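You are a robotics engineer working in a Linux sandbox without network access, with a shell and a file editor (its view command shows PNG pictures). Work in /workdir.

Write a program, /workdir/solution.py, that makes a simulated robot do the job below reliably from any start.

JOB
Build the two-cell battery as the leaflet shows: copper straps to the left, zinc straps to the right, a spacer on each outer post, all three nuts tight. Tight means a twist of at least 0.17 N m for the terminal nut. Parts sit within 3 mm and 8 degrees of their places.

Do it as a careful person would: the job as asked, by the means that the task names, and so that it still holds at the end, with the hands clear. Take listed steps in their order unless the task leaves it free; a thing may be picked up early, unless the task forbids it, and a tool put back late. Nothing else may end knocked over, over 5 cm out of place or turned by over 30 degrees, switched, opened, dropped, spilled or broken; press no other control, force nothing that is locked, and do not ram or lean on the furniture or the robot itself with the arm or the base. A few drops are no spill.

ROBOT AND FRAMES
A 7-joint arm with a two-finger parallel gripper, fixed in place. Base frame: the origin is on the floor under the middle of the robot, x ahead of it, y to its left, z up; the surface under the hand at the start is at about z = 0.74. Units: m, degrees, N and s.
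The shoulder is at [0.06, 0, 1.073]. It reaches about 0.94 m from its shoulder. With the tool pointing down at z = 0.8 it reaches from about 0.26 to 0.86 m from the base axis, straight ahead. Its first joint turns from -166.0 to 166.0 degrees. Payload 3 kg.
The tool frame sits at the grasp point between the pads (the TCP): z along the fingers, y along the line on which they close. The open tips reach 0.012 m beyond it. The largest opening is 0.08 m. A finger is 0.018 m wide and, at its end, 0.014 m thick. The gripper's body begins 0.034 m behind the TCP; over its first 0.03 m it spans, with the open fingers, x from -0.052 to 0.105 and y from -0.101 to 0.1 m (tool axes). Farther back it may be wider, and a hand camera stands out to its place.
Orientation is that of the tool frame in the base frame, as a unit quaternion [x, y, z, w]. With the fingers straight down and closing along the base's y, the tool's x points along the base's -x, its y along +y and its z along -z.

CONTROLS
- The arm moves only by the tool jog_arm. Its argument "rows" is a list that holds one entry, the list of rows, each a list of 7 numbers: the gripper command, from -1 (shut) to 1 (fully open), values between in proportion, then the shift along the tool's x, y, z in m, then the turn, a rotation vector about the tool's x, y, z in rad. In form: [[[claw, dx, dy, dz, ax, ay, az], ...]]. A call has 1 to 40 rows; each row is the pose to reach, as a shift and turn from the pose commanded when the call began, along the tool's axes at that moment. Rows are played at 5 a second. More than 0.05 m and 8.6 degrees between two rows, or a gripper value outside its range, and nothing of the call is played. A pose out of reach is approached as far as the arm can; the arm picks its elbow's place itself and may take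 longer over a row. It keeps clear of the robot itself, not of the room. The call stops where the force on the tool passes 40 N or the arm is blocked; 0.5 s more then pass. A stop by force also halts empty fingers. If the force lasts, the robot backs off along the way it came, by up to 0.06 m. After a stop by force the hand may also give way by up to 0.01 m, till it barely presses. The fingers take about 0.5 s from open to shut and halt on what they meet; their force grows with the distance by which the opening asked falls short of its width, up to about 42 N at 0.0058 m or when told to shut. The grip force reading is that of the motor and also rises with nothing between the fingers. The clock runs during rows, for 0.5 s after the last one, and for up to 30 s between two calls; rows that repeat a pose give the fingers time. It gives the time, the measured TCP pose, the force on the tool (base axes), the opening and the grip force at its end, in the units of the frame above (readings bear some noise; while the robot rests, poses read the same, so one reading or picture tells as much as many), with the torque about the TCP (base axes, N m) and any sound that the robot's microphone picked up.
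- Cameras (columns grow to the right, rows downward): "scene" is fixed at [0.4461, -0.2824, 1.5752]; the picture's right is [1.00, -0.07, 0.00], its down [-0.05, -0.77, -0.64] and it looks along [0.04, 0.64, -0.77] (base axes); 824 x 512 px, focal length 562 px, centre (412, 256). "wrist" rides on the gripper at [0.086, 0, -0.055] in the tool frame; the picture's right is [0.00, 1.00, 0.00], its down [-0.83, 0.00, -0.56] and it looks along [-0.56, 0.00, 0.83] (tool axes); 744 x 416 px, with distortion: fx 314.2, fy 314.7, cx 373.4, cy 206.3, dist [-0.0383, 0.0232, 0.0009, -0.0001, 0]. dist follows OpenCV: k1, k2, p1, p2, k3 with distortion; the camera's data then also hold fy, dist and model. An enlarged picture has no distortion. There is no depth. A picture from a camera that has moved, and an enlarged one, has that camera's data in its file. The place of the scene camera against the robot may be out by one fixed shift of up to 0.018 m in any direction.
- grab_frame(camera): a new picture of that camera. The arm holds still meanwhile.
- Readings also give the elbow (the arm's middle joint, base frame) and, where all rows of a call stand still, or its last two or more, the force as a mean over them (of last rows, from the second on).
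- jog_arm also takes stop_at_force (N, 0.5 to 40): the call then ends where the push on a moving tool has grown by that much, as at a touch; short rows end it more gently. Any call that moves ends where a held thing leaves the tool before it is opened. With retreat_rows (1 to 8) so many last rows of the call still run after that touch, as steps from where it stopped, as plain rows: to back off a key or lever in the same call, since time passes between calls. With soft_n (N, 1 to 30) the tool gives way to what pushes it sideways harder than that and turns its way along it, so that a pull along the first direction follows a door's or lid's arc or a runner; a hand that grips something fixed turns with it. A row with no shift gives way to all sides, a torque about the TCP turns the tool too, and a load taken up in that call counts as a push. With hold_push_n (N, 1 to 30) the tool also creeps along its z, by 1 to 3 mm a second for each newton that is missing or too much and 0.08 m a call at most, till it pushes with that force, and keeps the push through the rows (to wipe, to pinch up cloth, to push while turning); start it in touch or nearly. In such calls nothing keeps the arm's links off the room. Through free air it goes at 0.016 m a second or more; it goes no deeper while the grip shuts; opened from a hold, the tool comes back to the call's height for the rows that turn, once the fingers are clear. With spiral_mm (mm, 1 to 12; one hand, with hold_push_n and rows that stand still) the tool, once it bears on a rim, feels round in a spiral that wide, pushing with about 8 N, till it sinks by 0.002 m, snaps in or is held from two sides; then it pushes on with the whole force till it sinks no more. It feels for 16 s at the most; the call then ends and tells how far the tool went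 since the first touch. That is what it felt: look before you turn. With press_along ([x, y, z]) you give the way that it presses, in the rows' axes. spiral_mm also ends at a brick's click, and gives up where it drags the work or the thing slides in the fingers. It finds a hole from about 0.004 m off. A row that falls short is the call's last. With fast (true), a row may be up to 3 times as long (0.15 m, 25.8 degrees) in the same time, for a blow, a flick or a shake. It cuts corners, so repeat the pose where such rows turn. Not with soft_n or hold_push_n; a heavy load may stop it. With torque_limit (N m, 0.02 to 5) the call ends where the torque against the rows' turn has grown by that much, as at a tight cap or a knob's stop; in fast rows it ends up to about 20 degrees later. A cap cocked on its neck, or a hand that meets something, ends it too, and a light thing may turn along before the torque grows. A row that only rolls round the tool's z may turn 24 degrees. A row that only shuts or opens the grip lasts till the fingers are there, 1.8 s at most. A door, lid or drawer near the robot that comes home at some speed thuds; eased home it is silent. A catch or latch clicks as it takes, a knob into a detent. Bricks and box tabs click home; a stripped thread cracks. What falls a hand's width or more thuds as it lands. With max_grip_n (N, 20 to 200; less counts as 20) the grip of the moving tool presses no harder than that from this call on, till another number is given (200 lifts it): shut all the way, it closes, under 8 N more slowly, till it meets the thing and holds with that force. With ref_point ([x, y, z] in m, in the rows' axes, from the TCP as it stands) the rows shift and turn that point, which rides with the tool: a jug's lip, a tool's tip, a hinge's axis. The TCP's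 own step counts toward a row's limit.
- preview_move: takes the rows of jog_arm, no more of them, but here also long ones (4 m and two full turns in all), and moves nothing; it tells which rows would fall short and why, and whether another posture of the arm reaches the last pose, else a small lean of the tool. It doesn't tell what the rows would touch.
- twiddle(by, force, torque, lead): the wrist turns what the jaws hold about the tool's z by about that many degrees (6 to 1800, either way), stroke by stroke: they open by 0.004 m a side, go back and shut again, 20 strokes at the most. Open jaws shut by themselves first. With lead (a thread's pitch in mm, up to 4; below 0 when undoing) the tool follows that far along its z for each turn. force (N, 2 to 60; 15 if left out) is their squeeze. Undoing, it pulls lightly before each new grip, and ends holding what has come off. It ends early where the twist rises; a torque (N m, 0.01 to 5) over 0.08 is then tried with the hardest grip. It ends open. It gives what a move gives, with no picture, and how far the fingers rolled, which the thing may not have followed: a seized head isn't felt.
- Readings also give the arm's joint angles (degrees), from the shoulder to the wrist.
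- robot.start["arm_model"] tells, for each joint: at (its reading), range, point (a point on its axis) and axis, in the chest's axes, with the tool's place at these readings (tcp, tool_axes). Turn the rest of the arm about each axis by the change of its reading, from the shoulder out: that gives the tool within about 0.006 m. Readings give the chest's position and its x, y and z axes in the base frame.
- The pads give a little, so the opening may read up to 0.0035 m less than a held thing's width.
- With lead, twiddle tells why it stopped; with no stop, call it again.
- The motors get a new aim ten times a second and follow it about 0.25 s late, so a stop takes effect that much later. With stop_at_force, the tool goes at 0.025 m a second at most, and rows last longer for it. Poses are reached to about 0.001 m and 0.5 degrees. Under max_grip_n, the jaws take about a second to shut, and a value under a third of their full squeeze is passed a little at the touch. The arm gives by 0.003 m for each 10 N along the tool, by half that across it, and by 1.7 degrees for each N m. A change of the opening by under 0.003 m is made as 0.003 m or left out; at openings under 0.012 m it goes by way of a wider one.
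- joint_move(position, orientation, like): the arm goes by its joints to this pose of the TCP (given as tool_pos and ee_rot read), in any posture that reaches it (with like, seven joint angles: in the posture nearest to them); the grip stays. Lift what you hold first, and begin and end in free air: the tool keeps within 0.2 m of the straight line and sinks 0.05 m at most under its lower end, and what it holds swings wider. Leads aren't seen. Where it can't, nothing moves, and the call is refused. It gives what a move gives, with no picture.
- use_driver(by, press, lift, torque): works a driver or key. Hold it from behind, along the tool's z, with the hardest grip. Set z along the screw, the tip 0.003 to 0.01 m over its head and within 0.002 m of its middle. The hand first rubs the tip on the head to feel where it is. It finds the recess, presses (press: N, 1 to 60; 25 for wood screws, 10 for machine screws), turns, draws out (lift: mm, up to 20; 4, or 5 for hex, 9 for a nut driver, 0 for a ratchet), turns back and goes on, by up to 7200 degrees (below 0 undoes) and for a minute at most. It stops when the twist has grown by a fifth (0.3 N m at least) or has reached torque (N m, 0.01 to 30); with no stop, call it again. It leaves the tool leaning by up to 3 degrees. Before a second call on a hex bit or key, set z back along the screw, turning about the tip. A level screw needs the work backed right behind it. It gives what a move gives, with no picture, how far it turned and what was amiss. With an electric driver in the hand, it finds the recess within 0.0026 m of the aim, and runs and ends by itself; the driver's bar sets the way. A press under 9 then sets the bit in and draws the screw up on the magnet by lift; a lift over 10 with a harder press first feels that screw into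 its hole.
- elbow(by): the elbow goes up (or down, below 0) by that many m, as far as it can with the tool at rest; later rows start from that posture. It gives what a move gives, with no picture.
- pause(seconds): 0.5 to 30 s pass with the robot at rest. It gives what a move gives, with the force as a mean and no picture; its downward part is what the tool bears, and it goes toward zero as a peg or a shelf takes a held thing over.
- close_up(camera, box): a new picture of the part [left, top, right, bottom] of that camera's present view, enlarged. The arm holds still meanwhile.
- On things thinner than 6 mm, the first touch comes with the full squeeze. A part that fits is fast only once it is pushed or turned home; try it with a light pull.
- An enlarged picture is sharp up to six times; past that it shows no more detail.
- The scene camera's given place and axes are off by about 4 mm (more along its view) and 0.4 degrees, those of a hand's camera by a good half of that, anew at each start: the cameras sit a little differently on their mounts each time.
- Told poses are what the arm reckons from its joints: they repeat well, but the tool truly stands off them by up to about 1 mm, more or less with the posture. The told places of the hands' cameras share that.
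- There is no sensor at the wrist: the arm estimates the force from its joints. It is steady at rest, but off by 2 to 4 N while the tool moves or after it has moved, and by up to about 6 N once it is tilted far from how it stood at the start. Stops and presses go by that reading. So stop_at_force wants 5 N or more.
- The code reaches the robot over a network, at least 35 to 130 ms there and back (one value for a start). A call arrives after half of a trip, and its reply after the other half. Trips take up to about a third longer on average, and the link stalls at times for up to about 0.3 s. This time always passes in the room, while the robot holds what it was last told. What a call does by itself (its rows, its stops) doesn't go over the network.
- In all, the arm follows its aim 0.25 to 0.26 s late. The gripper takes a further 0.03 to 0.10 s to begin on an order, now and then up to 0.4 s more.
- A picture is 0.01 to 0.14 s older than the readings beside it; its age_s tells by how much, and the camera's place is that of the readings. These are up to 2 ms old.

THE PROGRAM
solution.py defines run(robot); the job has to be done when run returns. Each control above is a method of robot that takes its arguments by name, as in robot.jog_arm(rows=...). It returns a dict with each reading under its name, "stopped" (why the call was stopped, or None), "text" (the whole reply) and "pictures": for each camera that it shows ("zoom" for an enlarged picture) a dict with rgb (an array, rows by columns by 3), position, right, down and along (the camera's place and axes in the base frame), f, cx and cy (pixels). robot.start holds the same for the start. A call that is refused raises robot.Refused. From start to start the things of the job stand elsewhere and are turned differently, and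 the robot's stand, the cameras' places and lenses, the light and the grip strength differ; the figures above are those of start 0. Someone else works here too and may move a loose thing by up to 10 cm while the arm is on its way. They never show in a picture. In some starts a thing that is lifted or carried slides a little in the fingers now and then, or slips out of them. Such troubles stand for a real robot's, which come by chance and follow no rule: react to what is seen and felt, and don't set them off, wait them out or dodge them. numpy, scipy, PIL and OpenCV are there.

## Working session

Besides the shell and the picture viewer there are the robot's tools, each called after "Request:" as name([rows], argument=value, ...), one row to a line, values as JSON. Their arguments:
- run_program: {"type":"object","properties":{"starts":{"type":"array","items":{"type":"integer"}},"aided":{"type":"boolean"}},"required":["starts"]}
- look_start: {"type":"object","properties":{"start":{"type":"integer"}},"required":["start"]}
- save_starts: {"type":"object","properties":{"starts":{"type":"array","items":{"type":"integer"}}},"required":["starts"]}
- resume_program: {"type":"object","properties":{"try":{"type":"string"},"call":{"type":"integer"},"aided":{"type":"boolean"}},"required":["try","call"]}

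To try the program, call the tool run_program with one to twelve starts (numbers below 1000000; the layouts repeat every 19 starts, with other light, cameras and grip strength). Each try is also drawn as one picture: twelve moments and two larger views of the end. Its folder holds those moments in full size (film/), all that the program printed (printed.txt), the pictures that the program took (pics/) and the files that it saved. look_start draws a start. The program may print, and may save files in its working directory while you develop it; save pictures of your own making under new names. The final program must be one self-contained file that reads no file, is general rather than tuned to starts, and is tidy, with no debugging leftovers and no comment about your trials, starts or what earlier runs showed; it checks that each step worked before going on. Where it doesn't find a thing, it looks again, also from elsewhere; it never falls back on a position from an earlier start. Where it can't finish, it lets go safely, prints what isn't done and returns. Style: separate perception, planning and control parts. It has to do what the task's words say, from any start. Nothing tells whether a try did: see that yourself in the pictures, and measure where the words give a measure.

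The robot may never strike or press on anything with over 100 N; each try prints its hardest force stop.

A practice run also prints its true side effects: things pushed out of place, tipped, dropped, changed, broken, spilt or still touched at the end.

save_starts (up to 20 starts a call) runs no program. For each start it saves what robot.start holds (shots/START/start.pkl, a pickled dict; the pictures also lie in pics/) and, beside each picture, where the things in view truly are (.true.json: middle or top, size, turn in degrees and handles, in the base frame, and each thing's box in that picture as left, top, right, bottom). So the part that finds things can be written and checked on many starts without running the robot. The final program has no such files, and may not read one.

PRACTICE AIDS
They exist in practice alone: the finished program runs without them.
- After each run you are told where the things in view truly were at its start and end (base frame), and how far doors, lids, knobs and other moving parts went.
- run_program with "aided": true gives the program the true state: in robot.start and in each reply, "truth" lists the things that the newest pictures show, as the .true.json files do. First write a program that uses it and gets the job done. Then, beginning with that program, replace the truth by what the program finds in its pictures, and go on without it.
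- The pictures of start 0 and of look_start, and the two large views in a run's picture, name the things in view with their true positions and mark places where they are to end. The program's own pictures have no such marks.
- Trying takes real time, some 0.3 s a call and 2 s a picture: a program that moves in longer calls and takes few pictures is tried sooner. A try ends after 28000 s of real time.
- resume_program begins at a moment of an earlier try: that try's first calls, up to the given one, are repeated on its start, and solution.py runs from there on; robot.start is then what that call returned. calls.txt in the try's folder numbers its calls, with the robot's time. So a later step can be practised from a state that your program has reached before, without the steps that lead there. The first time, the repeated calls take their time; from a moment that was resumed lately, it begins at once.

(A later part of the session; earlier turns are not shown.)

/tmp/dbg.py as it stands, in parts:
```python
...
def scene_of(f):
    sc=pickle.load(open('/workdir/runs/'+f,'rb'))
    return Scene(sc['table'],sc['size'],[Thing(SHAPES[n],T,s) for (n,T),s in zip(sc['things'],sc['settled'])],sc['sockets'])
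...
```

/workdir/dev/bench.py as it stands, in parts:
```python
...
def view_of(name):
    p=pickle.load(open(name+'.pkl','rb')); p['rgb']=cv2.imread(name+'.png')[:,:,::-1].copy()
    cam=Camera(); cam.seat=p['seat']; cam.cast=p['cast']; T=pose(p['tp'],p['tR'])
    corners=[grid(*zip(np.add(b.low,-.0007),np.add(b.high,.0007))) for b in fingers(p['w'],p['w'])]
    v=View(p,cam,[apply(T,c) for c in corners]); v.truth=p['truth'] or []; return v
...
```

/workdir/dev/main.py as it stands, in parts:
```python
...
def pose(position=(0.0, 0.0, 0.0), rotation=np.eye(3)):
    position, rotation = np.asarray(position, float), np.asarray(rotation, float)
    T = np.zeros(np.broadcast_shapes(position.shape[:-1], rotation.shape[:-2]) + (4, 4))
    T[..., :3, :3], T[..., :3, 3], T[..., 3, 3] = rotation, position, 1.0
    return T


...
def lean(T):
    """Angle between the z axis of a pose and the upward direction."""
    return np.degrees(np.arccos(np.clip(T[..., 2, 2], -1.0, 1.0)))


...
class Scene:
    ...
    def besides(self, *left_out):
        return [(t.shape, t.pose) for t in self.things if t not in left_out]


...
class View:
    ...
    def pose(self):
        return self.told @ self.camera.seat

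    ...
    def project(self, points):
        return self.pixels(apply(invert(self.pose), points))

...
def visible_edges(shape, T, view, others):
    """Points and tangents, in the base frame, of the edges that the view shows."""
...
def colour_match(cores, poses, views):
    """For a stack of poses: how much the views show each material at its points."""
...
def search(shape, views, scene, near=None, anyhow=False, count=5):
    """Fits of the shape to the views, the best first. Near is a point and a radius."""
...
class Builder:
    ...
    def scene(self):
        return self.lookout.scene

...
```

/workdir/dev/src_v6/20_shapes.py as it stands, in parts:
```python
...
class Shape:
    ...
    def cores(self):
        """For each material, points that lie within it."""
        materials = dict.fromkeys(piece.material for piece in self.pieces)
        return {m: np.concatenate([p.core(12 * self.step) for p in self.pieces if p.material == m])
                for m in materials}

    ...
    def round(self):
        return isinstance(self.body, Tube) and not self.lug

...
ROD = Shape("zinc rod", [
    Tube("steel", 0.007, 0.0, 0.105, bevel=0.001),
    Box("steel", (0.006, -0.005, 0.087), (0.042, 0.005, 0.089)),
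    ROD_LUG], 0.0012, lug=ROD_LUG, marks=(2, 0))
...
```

```bash
cd /workdir; cat /tmp/mont.py; cat /tmp/off.py; cat /tmp/nom.py; cat dev/src/25_scene.py; diff dev/src_v5b/35_search.py dev/src/35_search.py | head -150
```

```text
import sys,cv2,numpy as np
d=sys.argv[1]; names=sys.argv[2:]
ims=[]
for n in names:
    im=cv2.imread(f'{d}/pics/{n}_zoom.png')
    s=min(500/im.shape[1],380/im.shape[0]); im=cv2.resize(im,None,fx=s,fy=s,interpolation=cv2.INTER_AREA)
    c=np.zeros((380,500,3),np.uint8); c[:im.shape[0],:im.shape[1]]=im
    cv2.putText(c,n,(5,20),0,.7,(0,255,255),2); ims.append(c)
while len(ims)%3: ims.append(np.zeros((380,500,3),np.uint8))
cv2.imwrite('/tmp/m.png',np.vstack([np.hstack(ims[i:i+3]) for i in range(0,len(ims),3)]))
import sys; sys.path.insert(0,'/workdir/dev')
from dbg import *
import json
def picview(run,n,cam,w=None):
    d=json.load(open(f'/workdir/runs/{run}/pics/{n}_zoom.json'))
    d['rgb']=cv2.imread(f'/workdir/runs/{run}/pics/{n}_zoom.png')[:,:,::-1]
    v=View(d,cam); tool=v.told@invert(CAMERA_MOUNT)
    if w is not None:
        corners = [grid(*zip(np.add(box.low, -0.0007), np.add(box.high, 0.0007))) for box in fingers(w,w)]
        v=View(d,cam,[apply(tool,c) for c in corners])
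    return v,tool
def cam_of(f):
    p=pickle.load(open('/workdir/runs/'+f,'rb')); c=Camera(); c.seat=p['seat']; c.cast=p['cast']; return c
def draw(v,items,name):
    im=cv2.resize(v.rgb[:,:,::-1],None,fx=2,fy=2,interpolation=cv2.INTER_CUBIC)
    for k,(s,T) in enumerate(items):
        p,_,_=visible_edges(s,T,v,[x for x in items if x[1] is not T])
        for u in v.project(p)[0]: cv2.circle(im,tuple(np.rint(2*u+.5).astype(int)),1,[(0,255,0),(0,0,255),(255,0,255),(255,255,0)][k%4],-1)
    cv2.imwrite(name,im)
"""Offline: nominal plans and routes for all saved scenes."""
import sys; sys.path.insert(0,'/workdir/dev')
from cover import *
seen=set()
for d in sorted(glob.glob('/workdir/runs/0[12]*_start*'),reverse=True):
    L=int(d.split('start')[-1])%19
    if L in seen or not glob.glob(d+'/scene.pkl') or L%2!=int(sys.argv[1]): continue
    seen.add(L); scene,_=load_scene(d); base=scene.all(BASE)[0]; base.settled=True; out=[]
    if len(scene.things)<17: seen.discard(L); continue
    tool=pose(apply(scene.table,(.2,0,1.0)),hand_rotation(azimuth(apply(scene.table,(.2,0,1.0)))))
    for seat in leaflet_steps():
        for _ in range(4):
            t=plan_step(seat,base.pose,scene) or plan_step(seat,base.pose,scene,True)
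            if t is None: out.append(seat.name+':NONE'); break
            a=t.part.pose@t.grip; b=shifted(t.target,UP*(CARRY_Z-apply(t.target,t.part.shape.hull)[:,2].min()))@t.grip
            if route(tool,backed_off(a),scene) is None: out.append('NOROUTE1')
            scene.take(t.part)
            if route(a,b,scene,apply(invert(t.grip),t.part.shape.hull)) is None: out.append('NOROUTE2')
            scene.things.append(Thing(t.part.shape,shifted(t.target,-seat.early*UP*(t.seat is seat)),t.seat is seat)); tool=backed_off(t.target@t.grip)
            out.append('%s%.1f'%('' if t.seat else '*'+t.part.shape.name[:3],t.cost))
            if t.seat: break
    print('L%d'%L,' '.join(out),flush=True)
# ======================================================================================
# What is known of the scene
# ======================================================================================

@dataclass(eq=False)
class Thing:
    shape: Shape
    pose: np.ndarray
    settled: bool = False


@dataclass
class Scene:
    """The table's origin is the middle of its near edge, and its x points away.

    Sockets are the poses in the block from which rods have been drawn. Barred are tool poses
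    that the arm has failed to get to.
    """
    table: np.ndarray
    table_size: np.ndarray
    things: list = field(default_factory=list)
    sockets: list = field(default_factory=list)
    barred: list = field(default_factory=list)

    def all(self, shape):
        return [thing for thing in self.things if thing.shape is shape]

    def loose(self, shape):
        return [thing for thing in self.all(shape) if not thing.settled]

    def take(self, part):
        self.things.remove(part)
        if part.shape is ROD and lean(part.pose) < 10.0 and part.pose[2, 3] < TABLE_Z + 0.012:
            self.sockets.append(upright(part.pose, SOCKET.depth * UP))

    def free_sockets(self):
        rods = [rod.pose[:3, 3] for rod in self.all(ROD)]
        return [T for T in self.sockets if all(span(T[:3, 3], rod) > 0.01 for rod in rods)]

    def overhang(self, points):
        """How far points lie beyond the table's sides or its far edge."""
        local = apply(invert(self.table), points)
        return np.maximum(local[..., 0] - self.table_size[0],
                          np.abs(local[..., 1]) - self.table_size[1] / 2)

    def besides(self, *left_out):
        return [(t.shape, t.pose) for t in self.things if t not in left_out]


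class Ground:
    """Height map of the table and what stands on it, widened by several margins.

    Whatever clears the map can also be lifted straight up. Beyond the table there may
    be walls, except on the robot's side.
    """
    CELL, WALL = 0.002, 2.0
    MARGINS = np.array([0.002, 0.004, 0.008, 0.014, 0.022], np.float32)

    def __init__(self, scene, without=(), walls=WALL):
        self.barred = scene.barred
        self.frame = invert(scene.table @ pose((-0.2, -0.7, 0.0)))
        heights = np.full((int(1.2 / self.CELL), int(1.4 / self.CELL)), walls, np.float32)
        self.shape = heights.shape
        depth, half = scene.table_size / [1, 2]
        heights[:round((0.2 + depth) / self.CELL),
                round((0.7 - half) / self.CELL):round((0.7 + half) / self.CELL)] = TABLE_Z
        heights[:round(0.17 / self.CELL)] = TABLE_Z
        for thing in scene.things:
            if thing not in without:
                points = apply(thing.pose, thing.shape.skin)
                np.maximum.at(heights.ravel(), self.cells(points), points[:, 2])
        discs = [cv2.getStructuringElement(cv2.MORPH_ELLIPSE, (2 * round(m / self.CELL) + 1,) * 2)
                 for m in self.MARGINS]
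        self.maps = np.stack([cv2.dilate(heights, disc).ravel() for disc in discs], axis=1)

    def cells(self, points):
        frame = self.frame.astype(points.dtype)
        xy = (points[..., :2] @ frame[:2, :2].T + frame[:2, 3]) / self.CELL
        row, column = (np.clip(xy[..., k].astype(np.int32), 0, self.shape[k] - 1) for k in (0, 1))
        return row * self.shape[1] + column

    def height(self, points, level=0):
        return self.maps[self.cells(points), level]

    def headroom(self, T, points, walls=True):
        """For each pose and margin, the least height of the points over the map."""
        room = [np.zeros((0, len(self.MARGINS)))]
        for first in range(0, len(T), 128):
            placed = apply(T[first:first + 128].astype(np.float32), points)
            heights = self.maps[self.cells(placed)]
            if not walls:
                heights[heights == self.WALL] = TABLE_Z
            room.append((placed[..., 2:] - heights).min(axis=1))
        return np.concatenate(room)


120,121c120
< def resting_poses(shape, stance, spots, views, tolerance, most):
<     """Batches of poses of a shape that rests in the stance, turned any way, on likely spots."""
---
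> def turned_any_way(shape, stance, tolerance):
123,131c122
<     rotations = turn(UP, [0.0] if shape.round and abs(stance[2, 2]) > 0.99 else turns) @ stance
<     mark = shape.pieces[shape.mark]
<     places = spots - UP * ((shape.hull - mark.middle) @ stance[2]).min()
<     likely = colour_at(mark, places, views)
<     best = np.argsort(-likely)[:most // len(rotations)]
<     places = places[best[likely[best] > (0.08 if mark.material in TINTS else 0.0)]]
<     for first in range(0, len(places), 1000):
<         batch = places[first:first + 1000, None] - rotations @ mark.middle
<         yield pose(batch, rotations).reshape(-1, 4, 4)
---
>     return turn(UP, [0.0] if shape.round and abs(stance[2, 2]) > 0.99 else turns) @ stance
134,135c125,151
< def guesses(shape, stances, spots, views, scene, tolerance, count):
<     """The most likely rough poses of a shape."""
---
> def resting_poses(shape, stances, spots, views, tolerance):
>     """Batches of poses of a shape that rests in one of the stances, on likely spots."""
>     most = (300000 if shape is JAR else 100000) // len(stances)
>     for stance, mark in itertools.product(stances, [shape.pieces[k] for k in shape.marks]):
>         rotations = turned_any_way(shape, stance, tolerance)
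>         places = spots - UP * ((shape.hull - mark.middle) @ stance[2]).min()
>         likely = colour_at(mark, places, views)
>         best = np.argsort(-likely)[:most // len(rotations)]
>         places = places[best[likely[best] > (0.08 if mark.material in TINTS else 0.0)]]
>         for first in range(0, len(places), 1000):
>             batch = places[first:first + 1000, None] - rotations @ mark.middle
>             yield pose(batch, rotations).reshape(-1, 4, 4)
> 
> 
> def nested_poses(shape, scene, tolerance):
>     """Batches of poses of a part that has come to rest in a jar, and may lean there."""
>     ticks = steps(-0.012, 0.012, 1.4 * tolerance)
>     feet = grid(ticks, ticks, [JAR.body.floor + 0.003])
>     feet = feet[span(feet, 0.0) < JAR.body.bore - shape.body.radius]
>     rolls = turn(UP, [0.0] if shape.round else np.arange(0.0, 360.0, 60.0))
>     for jar, stance in itertools.product(scene.all(JAR), [np.eye(3), *turn(EY, 7.0) @ rolls]):
>         rotations = turned_any_way(shape, stance, tolerance)
>         yield pose(jar.pose[:3, 3] + feet[:, None], rotations).reshape(-1, 4, 4)
> 
> 
> def guesses(shape, batches, views, scene, tolerance, count):
>     """The most likely of some batches of rough poses."""
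142,147c158,161
<     most = (300000 if shape is JAR else 100000) // len(stances)
<     for stance in stances:
<         for more in resting_poses(shape, stance, spots, views, tolerance, most):
<             poses, scores = np.r_[poses, more], np.r_[scores, in_pieces(first_look, more)]
<             best = np.argsort(-scores)[:15000]
<             poses, scores = poses[best], scores[best]
---
>     for more in batches:
>         poses, scores = np.r_[poses, more], np.r_[scores, in_pieces(first_look, more)]
>         best = np.argsort(-scores)[:15000]
>         poses, scores = poses[best], scores[best]
294,295d307
<     if anyhow and shape is JAR:
<         views = [unexplained(view, scene) for view in views]
296a309,310
>         views = [unexplained_edges(view, scene) if shape is JAR
>                  else unexplained_colours(view, scene, shape.cores) for view in views]
300,301c314,317
<     rough = [T for stances, places in chances
<              for T in guesses(shape, stances, places, views, scene, tolerance, count)]
---
>     kinds = [resting_poses(shape, *chance, views, tolerance) for chance in chances]
>     if anyhow and shape in (SLEEVE, POT, ROD):
>         kinds.append(nested_poses(shape, scene, tolerance))
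>     rough = [T for kind in kinds for T in guesses(shape, kind, views, scene, tolerance, count)]
```

```bash
cd /workdir; cat /tmp/dbg.py 2>/dev/null | head -40; ls dev/dbg.py /tmp/dbg.py; sed -n 1,200p dev/src/30_vision.py
```

```text
import sys; sys.path.insert(0,'/workdir/dev')
from tools import *
def scene_of(f):
    sc=pickle.load(open('/workdir/runs/'+f,'rb'))
    return Scene(sc['table'],sc['size'],[Thing(SHAPES[n],T,s) for (n,T),s in zip(sc['things'],sc['settled'])],sc['sockets'])
if __name__=='__main__':
  sc=scene_of(sys.argv[1]); shape=SHAPES[sys.argv[2]]
  print(sc.table[:3,3],bearing(sc.table[:3,0]),sc.table_size)
  for part in sc.loose(shape):
    print(part.pose.round(3))
    g=Ground(sc,[part]); spot=free_spot(sc,g); print('spot',spot,apply(invert(sc.table),spot))
    places,costs=parking_places(shape,spot,sc,g)
    for l in np.unique(lean(places).round()):
        m=lean(places).round()==l; print(l,costs[m].round(0))
    t=plan_parking(part,sc); print(t.cost, None if t.target is None else lean(t.target))
/tmp/dbg.py
# ======================================================================================
# Perception: pictures, and matching shapes to them
# ======================================================================================

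# A tint is log(R/G), log(B/G), counted from that of the table top. The tints of a material
# lie within some width of a line between two ends.
TINTS = {
    "table": ((-0.02, 0.02), (0.01, -0.01), 0.045),
    "brass": ((0.20, -0.50), (0.42, -1.05), 0.10),
    "copper": ((0.50, -0.33), (0.90, -0.70), 0.08),
    "clay": ((0.20, -0.20), (0.24, -0.26), 0.045),
    "steel": ((0.09, -0.09), (0.16, -0.18), 0.05),
    "paper": ((0.11, -0.11), (0.16, -0.16), 0.05),
    "wood": ((0.33, -0.38), (0.46, -0.54), 0.06),
    "dark wood": ((0.28, -0.15), (0.45, -0.32), 0.06),
    "red": ((0.55, -0.12), (1.10, -0.17), 0.09),
}
DIRECTIONS = 8
FAIR, SURE = 0.48, 0.65


class Camera:
    """What has been learnt about the wrist camera: its seat and its colour cast."""

    def __init__(self):
        self.seat = pose()
        self.cast = np.zeros(2, np.float32)


class View:
    """One undistorted picture. Cover holds, for each pixel, how far off a finger hides it."""

    def __init__(self, picture, camera, fingers=()):
        self.rgb = np.asarray(picture["rgb"], np.uint8)
        axes = np.column_stack([picture["right"], picture["down"], picture["along"]])
        self.told = pose(picture["position"], Rotation.from_matrix(axes).as_matrix())
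        self.f = float(picture["f"])
        self.centre = np.array([picture["cx"], picture["cy"]], np.float32) - 0.5
        self.camera = camera
        self.height, self.width = self.rgb.shape[:2]
        self.cover = np.full((self.height, self.width), np.inf, np.float32)
        for uv, depth in sorted(map(self.project, fingers), key=lambda seen: -seen[1].min()):
            self.hide(uv, depth.min())
        self.maps = {}

    def hide(self, uv, depth):
        outline = cv2.convexHull(np.clip(uv, -1e4, 1e4).astype(np.int32))
        cv2.fillConvexPoly(self.cover, outline, depth)

    @property
    def pose(self):
        return self.told @ self.camera.seat

    @property
    def eye(self):
        return self.pose[:3, 3]

    def pixels(self, local):
        depth = np.maximum(local[..., 2], 1e-3)
        return local[..., :2] * (self.f / depth)[..., None] + self.centre, depth

    def project(self, points):
        return self.pixels(apply(invert(self.pose), points))

    def cells(self, uv, depth):
        """Flat pixel indices, and whether a point at that depth shows there."""
        u, v = np.rint(uv[..., 0]), np.rint(uv[..., 1])
        inside = (u >= 2) & (u < self.width - 2) & (v >= 2) & (v < self.height - 2)
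        index = np.where(inside, v * self.width + u, 0).astype(np.int32)
        return index, inside & (depth < self.cover.ravel()[index])

    def blurred(self, width):
        return cv2.GaussianBlur(self.rgb.astype(np.float32), (0, 0), width) + 8.0

    @cached_property
    def tint(self):
        logs = np.log(self.blurred(0.7))
        return cv2.GaussianBlur(logs[..., ::2] - logs[..., 1:2], (0, 0), 0.7)

    @cached_property
    def slopes(self):
        """Colour gradients along u and v, in units of the picture's own noise."""
        sharp, level, slopes = self.blurred(0.7), self.blurred(3.0), []
        for way in ((1, 0), (0, 1)):
            slope = cv2.Sobel(sharp, cv2.CV_32F, *way, scale=0.125) / level
            colour = cv2.GaussianBlur(slope[..., ::2] - slope[..., 1:2], (0, 0), 0.7)
            slopes.append(np.dstack([slope.mean(axis=2), colour]))
        du, dv = slopes
        noise = np.median(np.linalg.norm(du[::3, ::3], axis=2))
        return du / (2.5 * noise + 0.004), dv / (2.5 * noise + 0.004)

    def edge_strength(self, du, dv, nu, nv):
        across, along = du * nu + dv * nv, du * nv - dv * nu
        across, along = (np.sqrt(np.einsum("...c,...c", g, g)) for g in (across, along))
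        return np.maximum(across - along, 0.0)

    def edge_map(self, spread):
        """For each direction of an edge's normal: is there one within spread pixels?"""
        if spread not in self.maps:
            disc = cv2.getStructuringElement(cv2.MORPH_ELLIPSE, (2 * spread + 1,) * 2)
            layers = []
            for nu, nv, _ in heading(np.arange(DIRECTIONS) * 180.0 / DIRECTIONS).tolist():
                strength = self.edge_strength(*self.slopes, nu, nv)
                layer = cv2.dilate(strength ** 2 / (strength ** 2 + 4.0), disc)
                layers.append(cv2.GaussianBlur(layer, (0, 0), 0.5 * spread + 0.3))
            layers = np.maximum(np.array(layers) - 0.5 * np.mean(layers, axis=0), 0.0)
            self.maps[spread] = (255 * layers).astype(np.uint8).reshape(DIRECTIONS, -1)
        return self.maps[spread]

    def likeness(self, material):
        """How much each pixel looks like the material, from 0 to 255. Glass shows as edges."""
        if material == "glass":
            return self.edge_map(2).max(axis=0).reshape(self.cover.shape) * np.isinf(self.cover)
        if material not in self.maps:
            first, last, width = map(np.float32, TINTS[material])
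            line, off = last - first, self.tint - self.camera.cast - first
            off -= np.clip(off @ line / (line @ line), 0, 1)[..., None] * line
            far = (off[..., 0] ** 2 + off[..., 1] ** 2) / width ** 2
            self.maps[material] = (255 / (1 + far ** 2)).astype(np.uint8)
        return self.maps[material]


@dataclass
class Fit:
    """Quality is how well the edges in sight match, seen their share and count their number."""
    pose: np.ndarray
    quality: float = 0.0
    seen: float = 0.0
    count: int = 0

    @property
    def evidence(self):
        return (self.quality - FAIR) * self.count


def visible_edges(shape, T, view, others):
    """Points and tangents, in the base frame, of the edges that the view shows."""
    eye = apply(invert(T), view.eye)
    rows = shape.fine_edges
    rays = unit(eye - rows[:, 0])
    rows = rows[np.einsum("nkc,nc->nk", rows[:, 2:], rays).max(axis=1) > 0.05]
    sides = np.concatenate([piece.outline(eye, shape.step) for piece in shape.pieces])
    points = apply(T, np.concatenate([rows[:, 0], sides]))
    tangents = np.concatenate([rows[:, 1], np.tile(UP, (len(sides), 1))]) @ T[:3, :3].T
    shown = view.cells(*view.project(points))[1]
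    total = len(points)
    points, tangents = points[shown], tangents[shown]
    rays = unit(view.eye - points)
    free = np.ones(len(points), bool)
    for other, place in [(shape, T), *others]:
        to_other = apply(place, other.middle) - points
        if (np.linalg.norm(np.cross(to_other, rays), axis=1) < other.size).any():
            free &= ~other.blocks(apply(invert(place), points), rays @ place[:3, :3])
    return points[free], tangents[free], free.sum() / max(total, 1)


def unexplained_colours(view, scene, materials):
    """A copy of the view in which known things hide what is behind them.

    Where they are printed or of one of the materials, they hide what is in front of them too.
    """
    rest, nearest = copy.copy(view), np.full_like(view.cover, np.inf)
    for shape, place in scene.besides():
        for piece, skin in zip(shape.pieces, shape.skins):
            if piece.material != "glass":
                uv, depth = view.project(apply(place, skin))
                index, shown = view.cells(uv, depth)
                behind = (depth[shown] + 0.008) * (piece.material not in ("print", *materials))
                np.minimum.at(nearest.ravel(), index[shown], behind)
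    rest.cover = np.minimum(view.cover, cv2.erode(nearest, np.ones((3, 3), np.uint8)))
    return rest


def unexplained_edges(view, scene):
    """A copy of the view that hides the edges of the known things, and the leaflet's print."""
    rest, lines = copy.copy(view), np.zeros(view.cover.shape, np.uint8)
    for thing in scene.things:
        points, tangents, _ = visible_edges(thing.shape, thing.pose, view, scene.besides(thing))
        ends = points[:, None] + thing.shape.step * np.array([[-0.6], [0.6]]) * tangents[:, None]
        cv2.polylines(lines, np.rint(view.project(ends)[0]).astype(np.int32), False, 1, 5)
    rest.cover = np.where(lines, np.float32(0.0), view.cover)
    for leaflet in scene.all(LEAFLET):
        uv, depth = view.project(apply(leaflet.pose, LEAFLET.hull))
        if (depth > 0.03).any():
            rest.hide(uv[depth > 0.03], 0.0)
    return rest


def edge_candidates(view, points, tangents, pivot, reach, keep=5):
    """Looks across each edge point for edges in the picture.

    Gives their offsets and weights, the size of a pixel, and how a small shift and a
    turn about the pivot move the point across its edge. All lengths are metres there.
    """
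    uv, depth = view.project(points)
    along = unit(view.project(points + 1e-4 * tangents)[0] - uv)
    normal = np.column_stack([along[:, 1], -along[:, 0]])
    pixel = depth / view.f
    slant = -np.einsum("nc,nc->n", normal, uv - view.centre) / view.f
    across = np.column_stack([normal, slant]) @ view.pose[:3, :3].Tls: cannot access 'dev/dbg.py': No such file or directory
```

```bash
cd /workdir; sed -n 200,290p dev/src/30_vision.py; cat dev/bench.py; grep -n "marks" dev/src/*.py
```

```text
    across = np.column_stack([normal, slant]) @ view.pose[:3, :3].T
    jacobian = np.hstack([across, np.cross(points - pivot, across)])
    half = int(np.clip(reach / np.median(pixel), 3, 90))
    offsets = np.arange(-half, half + 1, dtype=np.float32)
    where = (uv[:, None] + normal[:, None] * offsets[:, None]).astype(np.float32)
    du, dv = (cv2.remap(s, where, None, cv2.INTER_LINEAR) for s in view.slopes)
    strength = view.edge_strength(du, dv, normal[:, None, :1], normal[:, None, 1:])
    strength *= view.cells(where, depth[:, None])[1]
    a, b, c = strength[:, :-2], strength[:, 1:-1], strength[:, 2:]
    weight = np.where((b > a) & (b >= c), b ** 2 / (b ** 2 + 2.0), 0.0)
    exact = offsets[1:-1] + np.clip(0.5 * (a - c) / np.minimum(a - 2 * b + c, -1e-6), -1, 1)
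    best = np.argsort(-weight, axis=1)[:, :keep]
    return (np.take_along_axis(exact, best, 1) * pixel[:, None],
            np.take_along_axis(weight, best, 1), pixel, jacobian)


def fit_shape(shape, guess, views, slack, reach, frame=np.eye(3), others=(), pivot=None):
    """Moves a shape till its edges lie on those of the pictures.

    Slack holds the expected errors of the guess: three shifts and three turns along the
    axes of the frame, about the pivot. Reach is how far off an edge may be at first.
    """
    pivot = shape.middle if pivot is None else pivot
    root = np.kron(np.eye(2), frame) * np.r_[slack[:3], np.radians(slack[3:])]
    prior = np.linalg.inv(root @ root.T)
    random = np.random.default_rng(0)
    T, moved, quality, seen = guess, np.zeros(6), 0.0, 0.0
    for width, starts in ((reach, 40), (reach / 2.5, 12), (reach / 6, 1), (0.0, 0)):
        centre = apply(T, pivot)
        edges = [(v, *visible_edges(shape, T, v, others)) for v in views]
        found = [edge_candidates(v, p, t, centre, width) for v, p, t, _ in edges if len(p) > 5]
        if not found:
            return Fit(guess)
        offset, weight, pixel, J = (np.concatenate(column) for column in zip(*found))
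        sharp = np.hypot(0.6 * pixel, 0.00008)[:, None]
        if not starts:
            quality = (weight * np.exp(-0.125 * (offset / sharp) ** 2)).max(axis=1).mean()
            seen = sum(share for *_, share in edges)
            break
        x = random.normal(size=(starts, 6)) @ root.T
        x *= np.minimum(1.0, 0.4 * width / np.sqrt(((x @ J.T) ** 2).mean(axis=1)))[:, None]
        x[0] = 0.0
        for blur in width * np.array([0.25, 0.17, 0.12, 0.08, 0.05, 0.03, 0.015, 0.0, 0.0]):
            sigma = np.hypot(sharp, blur)
            miss = offset - (x @ J.T)[..., None]
            vote = weight * np.exp(-0.5 * (miss / sigma) ** 2)
            mass = vote.sum(axis=2) + 0.15
            scale = 0.3 / (mass * sigma[:, 0] ** 2)
            H = np.einsum("kn,ni,nj->kij", (mass - 0.15) * scale, J, J, optimize=True) + prior
            g = ((vote * miss).sum(axis=2) * scale) @ J - (x + moved) @ prior
            x += np.linalg.solve(H, g[..., None])[..., 0]
        cost = 0.5 * np.einsum("ki,ij,kj->k", x + moved, prior, x + moved)
        step = x[np.argmax(0.3 * np.log(mass).sum(axis=1) - cost)]
        moved += step
        R = Rotation.from_rotvec(step[3:]).as_matrix()
        T = pose(centre + step[:3] - R @ centre, R) @ T
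    return Fit(T, float(quality), float(seen), len(offset))


def calibrate(camera, base, views, rounds=2):
    """Finds the camera's true seat from views of the base. Gives the base's pose, or None."""
    marks = []
    for view in views:
        fit = fit_shape(BASE, base, [view], (0.003, 0.003, 0.003, 0.5, 0.5, 0.8), 0.009)
        if fit.quality > 0.4:
            points = visible_edges(BASE, fit.pose, view, ())[0][::5]
            marks.append((view, apply(invert(fit.pose), points), view.project(points)[0]))
    if len(marks) < 3:
        return None

    def poses(x):
        x = x * [*[0.002] * 3, *[0.004] * 3, 0.02, 0.02, 0.0003, 5.0]
        seat = pose(x[:3], Rotation.from_rotvec(x[3:6]).as_matrix())
        return seat, at_height(base, TABLE_Z) @ pose(x[6:9], turn(UP, x[9]))

    def misses(x):
        seat, place = poses(x)
        rows = [x]
        for view, local, seen in marks:
            uv, depth = view.pixels(apply(invert(view.told @ seat) @ place, local))
            miss = (uv - seen) * depth[:, None] / view.f
            rows.append(miss.ravel() / (0.0001 * np.sqrt(len(local))))
        return np.concatenate(rows)

    camera.seat, base = poses(least_squares(misses, np.zeros(10), diff_step=1e-3).x)
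    return base if rounds == 1 else calibrate(camera, base, views, rounds - 1)


"""Offline benchmark of the searches for lost parts, from the harness's logs."""
import sys; sys.path.insert(0,'/workdir/dev')
from tools import *
import re,os
cv2.setNumThreads(1)
TN={'jar':'battery jar','copper sleeve':'copper sleeve','porous pot':'porous pot','zinc rod':'zinc rod','spacer':'spacer washer','nut':'terminal nut'}
S={s.name:s for s in (*PARTS,BASE,BOARD,BLOCK,LEAFLET)}
def view_of(name):
    p=pickle.load(open(name+'.pkl','rb')); p['rgb']=cv2.imread(name+'.png')[:,:,::-1].copy()
    cam=Camera(); cam.seat=p['seat']; cam.cast=p['cast']; T=pose(p['tp'],p['tR'])
    corners=[grid(*zip(np.add(b.low,-.0007),np.add(b.high,.0007))) for b in fingers(p['w'],p['w'])]
    v=View(p,cam,[apply(T,c) for c in corners]); v.truth=p['truth'] or []; return v
def centres(s,T):
    P=apply(T,s.hull); return np.array([(P.min(0)+P.max(0))/2,apply(T,(s.hull.min(0)+s.hull.max(0))/2)])
def cases():
    out=[]
    for log in sorted(glob.glob('/workdir/runs/0[2-9]*/log.txt')):
        d=os.path.dirname(log); looks=[]; fresh=False; n=0; scene=None; at=None; first=True; count=0
        for line in open(log):
            m=re.match(r'#(\d+)',line)
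            if m: n=int(m.group(1))
            m=re.match(r'#\d+ look (v\d+) f=(\d+)',line)
            if m:
                if not fresh: looks=[]
                looks.append(m.group(1)); fresh=True
            elif line.startswith('  locate') or line.startswith('  search'): fresh=False
            if line.startswith('==') and ' at [' in line:
                scene='scene.pkl' if first else 'scene_%d.pkl'%n; first=False; count=0
                at=[float(x) for x in line.split(' at [')[1].split(']')[0].split()]
            if 'PUSH' in line: scene=scene
            m=re.match(r'  search (.*?) anyhow',line)
            if m and scene and len(looks)>=2 and os.path.exists(d+'/'+scene):
                count+=1
                if count<=3: out.append((d,scene,at,m.group(1),list(looks)))
    return out
def load(case):
    d,scene,at,name,looks=case; shape=S[name]
    sc=pickle.load(open(d+'/'+scene,'rb'))
    scene=Scene(sc['table'],sc['size'],[Thing(S[n],T,s) for (n,T),s in zip(sc['things'],sc.get('settled') or [False]*99)])
    part=min((t for t in scene.things if t.shape in PARTS),key=lambda t:np.linalg.norm(t.pose[:3,3]-at))
    if part.shape is not shape: return None
    scene.things.remove(part)
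    views=[view_of(d+'/'+v) for v in looks]
    tr={tuple(t['centre']):t for v in views for t in v.truth if t['name']==TN[name]}
    lost=[t for t in tr.values() if all(np.linalg.norm(centres(shape,k.pose)-t['centre'],axis=1).min()>.007 for k in scene.all(shape))]
    near=None
    if len(views)==2:
        v=views[0]; near=(v.eye+v.pose[:3,2]*(v.eye[2]-.77)/-v.pose[2,2],.22)
    return shape,scene,views,lost,near
if __name__=='__main__':
    part,of=int(sys.argv[1]),int(sys.argv[2]); only=sys.argv[3:] 
    for k,case in enumerate(cases()):
        if k%of!=part or (only and case[3] not in only and str(k) not in only): continue
        try: c=load(case)
        except Exception as e: print(k,'skip',e); continue
        if not c: continue
        shape,scene,views,lost,near=c; t=time.time()
        fits=[f for f in search(shape,views,scene,near,True,4) if not clashes(shape,f.pose[None],scene)[0]]
        def err(f): return min([np.linalg.norm(centres(shape,f.pose)-x['centre'],axis=1).min() for x in lost]+[1])
        res='none' if not fits else 'OK' if err(fits[0])<.008 else 'later' if any(err(f)<.008 for f in fits) else 'WRONG'
        print(k,case[0][-12:],case[3].replace(' ','_'),case[4][0],len(views),'lost',len(lost),res,'%.0fs'%(time.time()-t),[(x['centre'],x['tilt']) for x in lost],' | '.join('q%.2f s%.1f e%.0f l%.0f'%(f.quality,f.seen,1000*err(f),lean(f.pose)) for f in fits[:3]),flush=True)
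dev/src/20_shapes.py:162:    marks: tuple = (0,)
dev/src/20_shapes.py:245:    ROD_LUG], 0.0012, lug=ROD_LUG, marks=(2, 0))
dev/src/30_vision.py:261:    marks = []
dev/src/30_vision.py:266:            marks.append((view, apply(invert(fit.pose), points), view.project(points)[0]))
dev/src/30_vision.py:267:    if len(marks) < 3:
dev/src/30_vision.py:278:        for view, local, seen in marks:
dev/src/35_search.py:95:    marks = [shape.middle, 2 * shape.middle] + ([] if shape.round else [shape.size * EX])
dev/src/35_search.py:96:    marks, chosen, scores = apply(poses, np.array(marks)), [], scores.copy()
dev/src/35_search.py:99:        gaps = np.linalg.norm(marks - marks[chosen[-1]], axis=2)
dev/src/35_search.py:128:    for stance, mark in itertools.product(stances, [shape.pieces[k] for k in shape.marks]):
dev/src/45_grasps.py:125:    marks = np.concatenate([shape.lug.ring(radius, z, 6)[0] for radius, z in (
dev/src/45_grasps.py:127:    in_hand, eye = apply(invert(tools), marks), CAMERA_MOUNT[:3, 3]
dev/src/50_arm.py:25:    marks = np.minimum(np.cumsum(pace) / pace.sum(), 1.0) * effort[-1]
dev/src/50_arm.py:26:    place = np.column_stack([np.interp(marks, effort, leg[:, k, 3]) for k in range(3)])
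dev/src/50_arm.py:27:    return pose(place, Slerp(effort, Rotation.from_matrix(leg[:, :3, :3]))(marks).as_matrix())
```

```bash
cd /workdir; cat > /tmp/f183.py <<'EOF'
import sys; sys.path.insert(0,'/workdir/dev'); sys.path.insert(0,'/tmp')
from bench import *
from off import draw
from dbg import scene_of
def go(run,names,out):
    d='/workdir/runs/'+run
    sc=scene_of(run+'/scene.pkl'); sc.things=[t for t in sc.things if t.shape is not ROD]
    views=[view_of(d+'/'+n) for n in names]
    t=time.time(); fits=search(ROD,views,sc,None,True,6); print(time.time()-t)
    for f in fits: print('q%.2f s%.2f n%d'%(f.quality,f.seen,f.count),f.pose[:3,3].round(3),'lean %.0f'%lean(f.pose),'col %.2f'%colour_match(ROD.cores,f.pose[None],views)[0], 'lug %.2f'%colour_match({ROD.lug.material:ROD.cores[ROD.lug.material]},f.pose[None],views)[0])
    ims=[]
    for v in views:
        im=v.rgb[:,:,::-1].copy()
        for k,f in enumerate(fits[:8]):
            p,_,_=visible_edges(ROD,f.pose,v,sc.besides())
            for u in v.project(p)[0][::3]: cv2.circle(im,tuple(np.rint(u).astype(int)),0,[(0,255,0),(0,0,255),(255,0,255),(255,255,0)][k%4],-1)
        ims.append(im)
    cv2.imwrite(out,np.vstack([np.hstack(ims[i:i+2]) for i in range(0,len(ims),2)]))
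go('034_start183',['v%03d'%k for k in range(10,16)],'/tmp/a.png')
go('034_start184',['v%03d'%k for k in range(10,16)],'/tmp/b.png')
EOF
python /tmp/f183.py; sed -n 150,272p dev/src/20_shapes.py
```

```text
18.62087368965149
q0.61 s0.65 n431 [0.551 0.767 0.747] lean 74 col 0.46 lug 0.01
q0.63 s0.62 n401 [0.551 0.767 0.748] lean 76 col 0.39 lug 0.00
q0.67 s0.65 n431 [0.591 0.728 0.747] lean 90 col 0.53 lug 0.00
q0.68 s0.66 n423 [0.666 0.653 0.748] lean 90 col 0.39 lug 0.01
q0.53 s0.53 n356 [0.681 0.994 0.745] lean 8 col 0.40 lug 0.00
q0.49 s0.88 n567 [0.619 0.7   0.748] lean 90 col 0.46 lug 0.00
q0.52 s0.52 n342 [0.666 0.971 0.74 ] lean 8 col 0.41 lug 0.00
q0.49 s0.93 n572 [0.544 0.774 0.748] lean 90 col 0.38 lug 0.00
22.592373609542847
q0.76 s1.87 n1249 [0.614 0.301 0.745] lean 0 col 0.72 lug 0.88
q0.75 s1.87 n1249 [0.614 0.301 0.745] lean 0 col 0.72 lug 0.88
q0.75 s0.61 n392 [0.445 0.67  0.749] lean 89 col 0.38 lug 0.00
q0.75 s0.60 n388 [0.445 0.67  0.749] lean 89 col 0.39 lug 0.00
q0.74 s1.53 n1010 [0.638 0.347 0.745] lean 0 col 0.62 lug 0.83
q0.74 s1.53 n1010 [0.638 0.347 0.745] lean 0 col 0.62 lug 0.83
q0.72 s0.54 n349 [0.446 0.67  0.747] lean 78 col 0.38 lug 0.00
q0.71 s0.54 n353 [0.516 0.595 0.742] lean 75 col 0.45 lug 0.01
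q0.66 s0.58 n385 [0.446 0.67  0.747] lean 76 col 0.39 lug 0.00
q0.64 s0.67 n441 [0.559 0.544 0.749] lean 90 col 0.43 lug 0.00
q0.67 s0.57 n374 [0.577 0.526 0.747] lean 78 col 0.55 lug 0.00
q0.70 s0.53 n349 [0.598 0.485 0.79 ] lean 114 col 0.44 lug 0.00
q0.64 s0.67 n442 [0.488 0.622 0.75 ] lean 91 col 0.36 lug 0.01
q0.52 s1.82 n1228 [0.642 0.311 0.737] lean 18 col 0.66 lug 0.83

@dataclass(eq=False)
class Shape:
    """A rigid thing: origin under its axis, z up, x toward its strap if it has one.

    The first piece is the body. Fine edges are sampled at the given step. Marks are the
    indices of the pieces by whose colour it is spotted.
    """
    name: str
    pieces: list
    step: float
    lug: Tube = None
    marks: tuple = (0,)

    @property
    def body(self):
        return self.pieces[0]

    @property
    def middle(self):
        return self.body.middle

    @cached_property
    def hull(self):
        return np.concatenate([piece.hull(4 * self.step) for piece in self.pieces])

    @cached_property
    def skins(self):
        return [piece.hull(0.0025).astype(np.float32) for piece in self.pieces]

    @cached_property
    def skin(self):
        return np.concatenate(self.skins)

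    @cached_property
    def size(self):
        return np.linalg.norm(self.hull - self.middle, axis=1).max()

    @cached_property
    def fine_edges(self):
        return self.edges(self.step)

    @cached_property
    def coarse_edges(self):
        return self.edges(4 * self.step)

    @cached_property
    def cores(self):
        """For each material, points that lie within it."""
        materials = dict.fromkeys(piece.material for piece in self.pieces)
        return {m: np.concatenate([p.core(12 * self.step) for p in self.pieces if p.material == m])
                for m in materials}

    @property
    def round(self):
        return isinstance(self.body, Tube) and not self.lug

    def edges(self, step):
        """The edges of all pieces, but for those that are buried in another piece."""
        rows = []
        for piece in self.pieces:
            edges = piece.edges(step)
            beside = edges[:, 0] + 3e-4 * (edges[:, 2] + edges[:, 3])
            gaps = [other.distance(beside) for other in self.pieces if other is not piece]
            rows.append(edges[np.min(gaps + [np.ones(len(edges))], axis=0) > 0])
        return np.concatenate(rows)

    def blocks(self, start, ray):
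        return np.any([piece.blocks(start, ray) for piece in self.pieces], axis=0)

    def distance(self, p):
        return np.min([piece.distance(p) for piece in self.pieces], axis=0)


def lug_at(top):
    return Tube("brass", 0.009, top - 0.004, top, bore=0.00347, sink=0.0007, x=STRAP_REACH)


TABLE_Z = 0.74
POST_PITCH, STRAP_REACH = 0.100, 0.050
THREAD, THREAD_LEAD = 0.006, 0.001
BASE_TOP, SEAT_TOP, FLANGE_TOP, STUD_TOP = 0.012, 0.0226, 0.102, 0.121

SLEEVE_LUG, ROD_LUG = lug_at(0.090), lug_at(0.090)
JAR = Shape("jar", [Tube("glass", 0.0294, 0.0, 0.058, bore=0.0275, floor=0.004)], 0.002)
SLEEVE = Shape("copper sleeve", [
    Tube("copper", 0.0245, 0.0, 0.070, bore=0.0237),
    Box("copper", (0.0227, -0.006, 0.070), (0.0243, 0.006, 0.0888)),
    Box("copper", (0.0227, -0.006, 0.0872), (0.0420, 0.006, 0.0888)),
    SLEEVE_LUG], 0.0015, lug=SLEEVE_LUG)
POT = Shape("porous pot", [
    Tube("clay", 0.017, 0.0, 0.083, bore=0.0139, floor=0.004, bevel=0.0015, sink=0.0015)], 0.0015)
ROD = Shape("zinc rod", [
    Tube("steel", 0.007, 0.0, 0.105, bevel=0.001),
    Box("steel", (0.006, -0.005, 0.087), (0.042, 0.005, 0.089)),
    ROD_LUG], 0.0012, lug=ROD_LUG, marks=(2, 0))
SPACER = Shape("spacer", [Tube("steel", 0.01005, 0.0, 0.004, bore=0.00347, sink=0.0007)], 0.0008)
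NUT = Shape("nut", [
    Tube("brass", 0.01156, 0.004, 0.014, bore=0.0033, bevel=0.001),
    Tube("brass", 0.008, 0.0, 0.004, bore=0.0033)], 0.0008)

PARTS = (JAR, SLEEVE, POT, ROD, SPACER, NUT)

POST_PIECES = [Tube("brass", 0.010, FLANGE_TOP - 0.005, FLANGE_TOP),
               Tube("brass", 0.003, FLANGE_TOP, STUD_TOP, bevel=0.001),
               Tube("black", 0.009, BASE_TOP, FLANGE_TOP - 0.005)]
POST = Shape("post", POST_PIECES, 0.0008)
BASE = Shape("base", [
    Box("dark wood", (-0.1446, -0.0496, 0.0), (0.1446, 0.0496, BASE_TOP)),
    Box("red", (-0.118, -0.045, BASE_TOP), (-0.082, -0.027, BASE_TOP + 0.0002)),
    *[Tube("black", 0.036, BASE_TOP, SEAT_TOP, bore=0.032, x=x) for x in (-0.05, 0.05)],
    *[Tube(t.material, t.radius, t.low, t.high, x=x * POST_PITCH, bevel=t.bevel)
      for t in POST_PIECES for x in (-1, 0, 1)]], 0.002)
BOARD = Shape("parts board", [
    Box("wood", (-0.125, -0.024, 0.0), (0.125, 0.024, 0.008)),
    *[Box("pedestal", (x - 0.005, -0.020, 0.008), (x + 0.005, 0.020, 0.016))
      for x in (0.05, 0.10)]], 0.003)
BLOCK = Shape("rod block", [Box("wood", (-0.05, -0.05, 0.0), (0.05, 0.05, 0.04))], 0.003)
SOCKET_FLOOR = 0.005
LEAFLET = Shape("leaflet", [Box("print", (0.0, -0.21, 0.0), (0.001, 0.21, 0.326))], 0.005)
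LEAFLET_LEAN = 35.6
```

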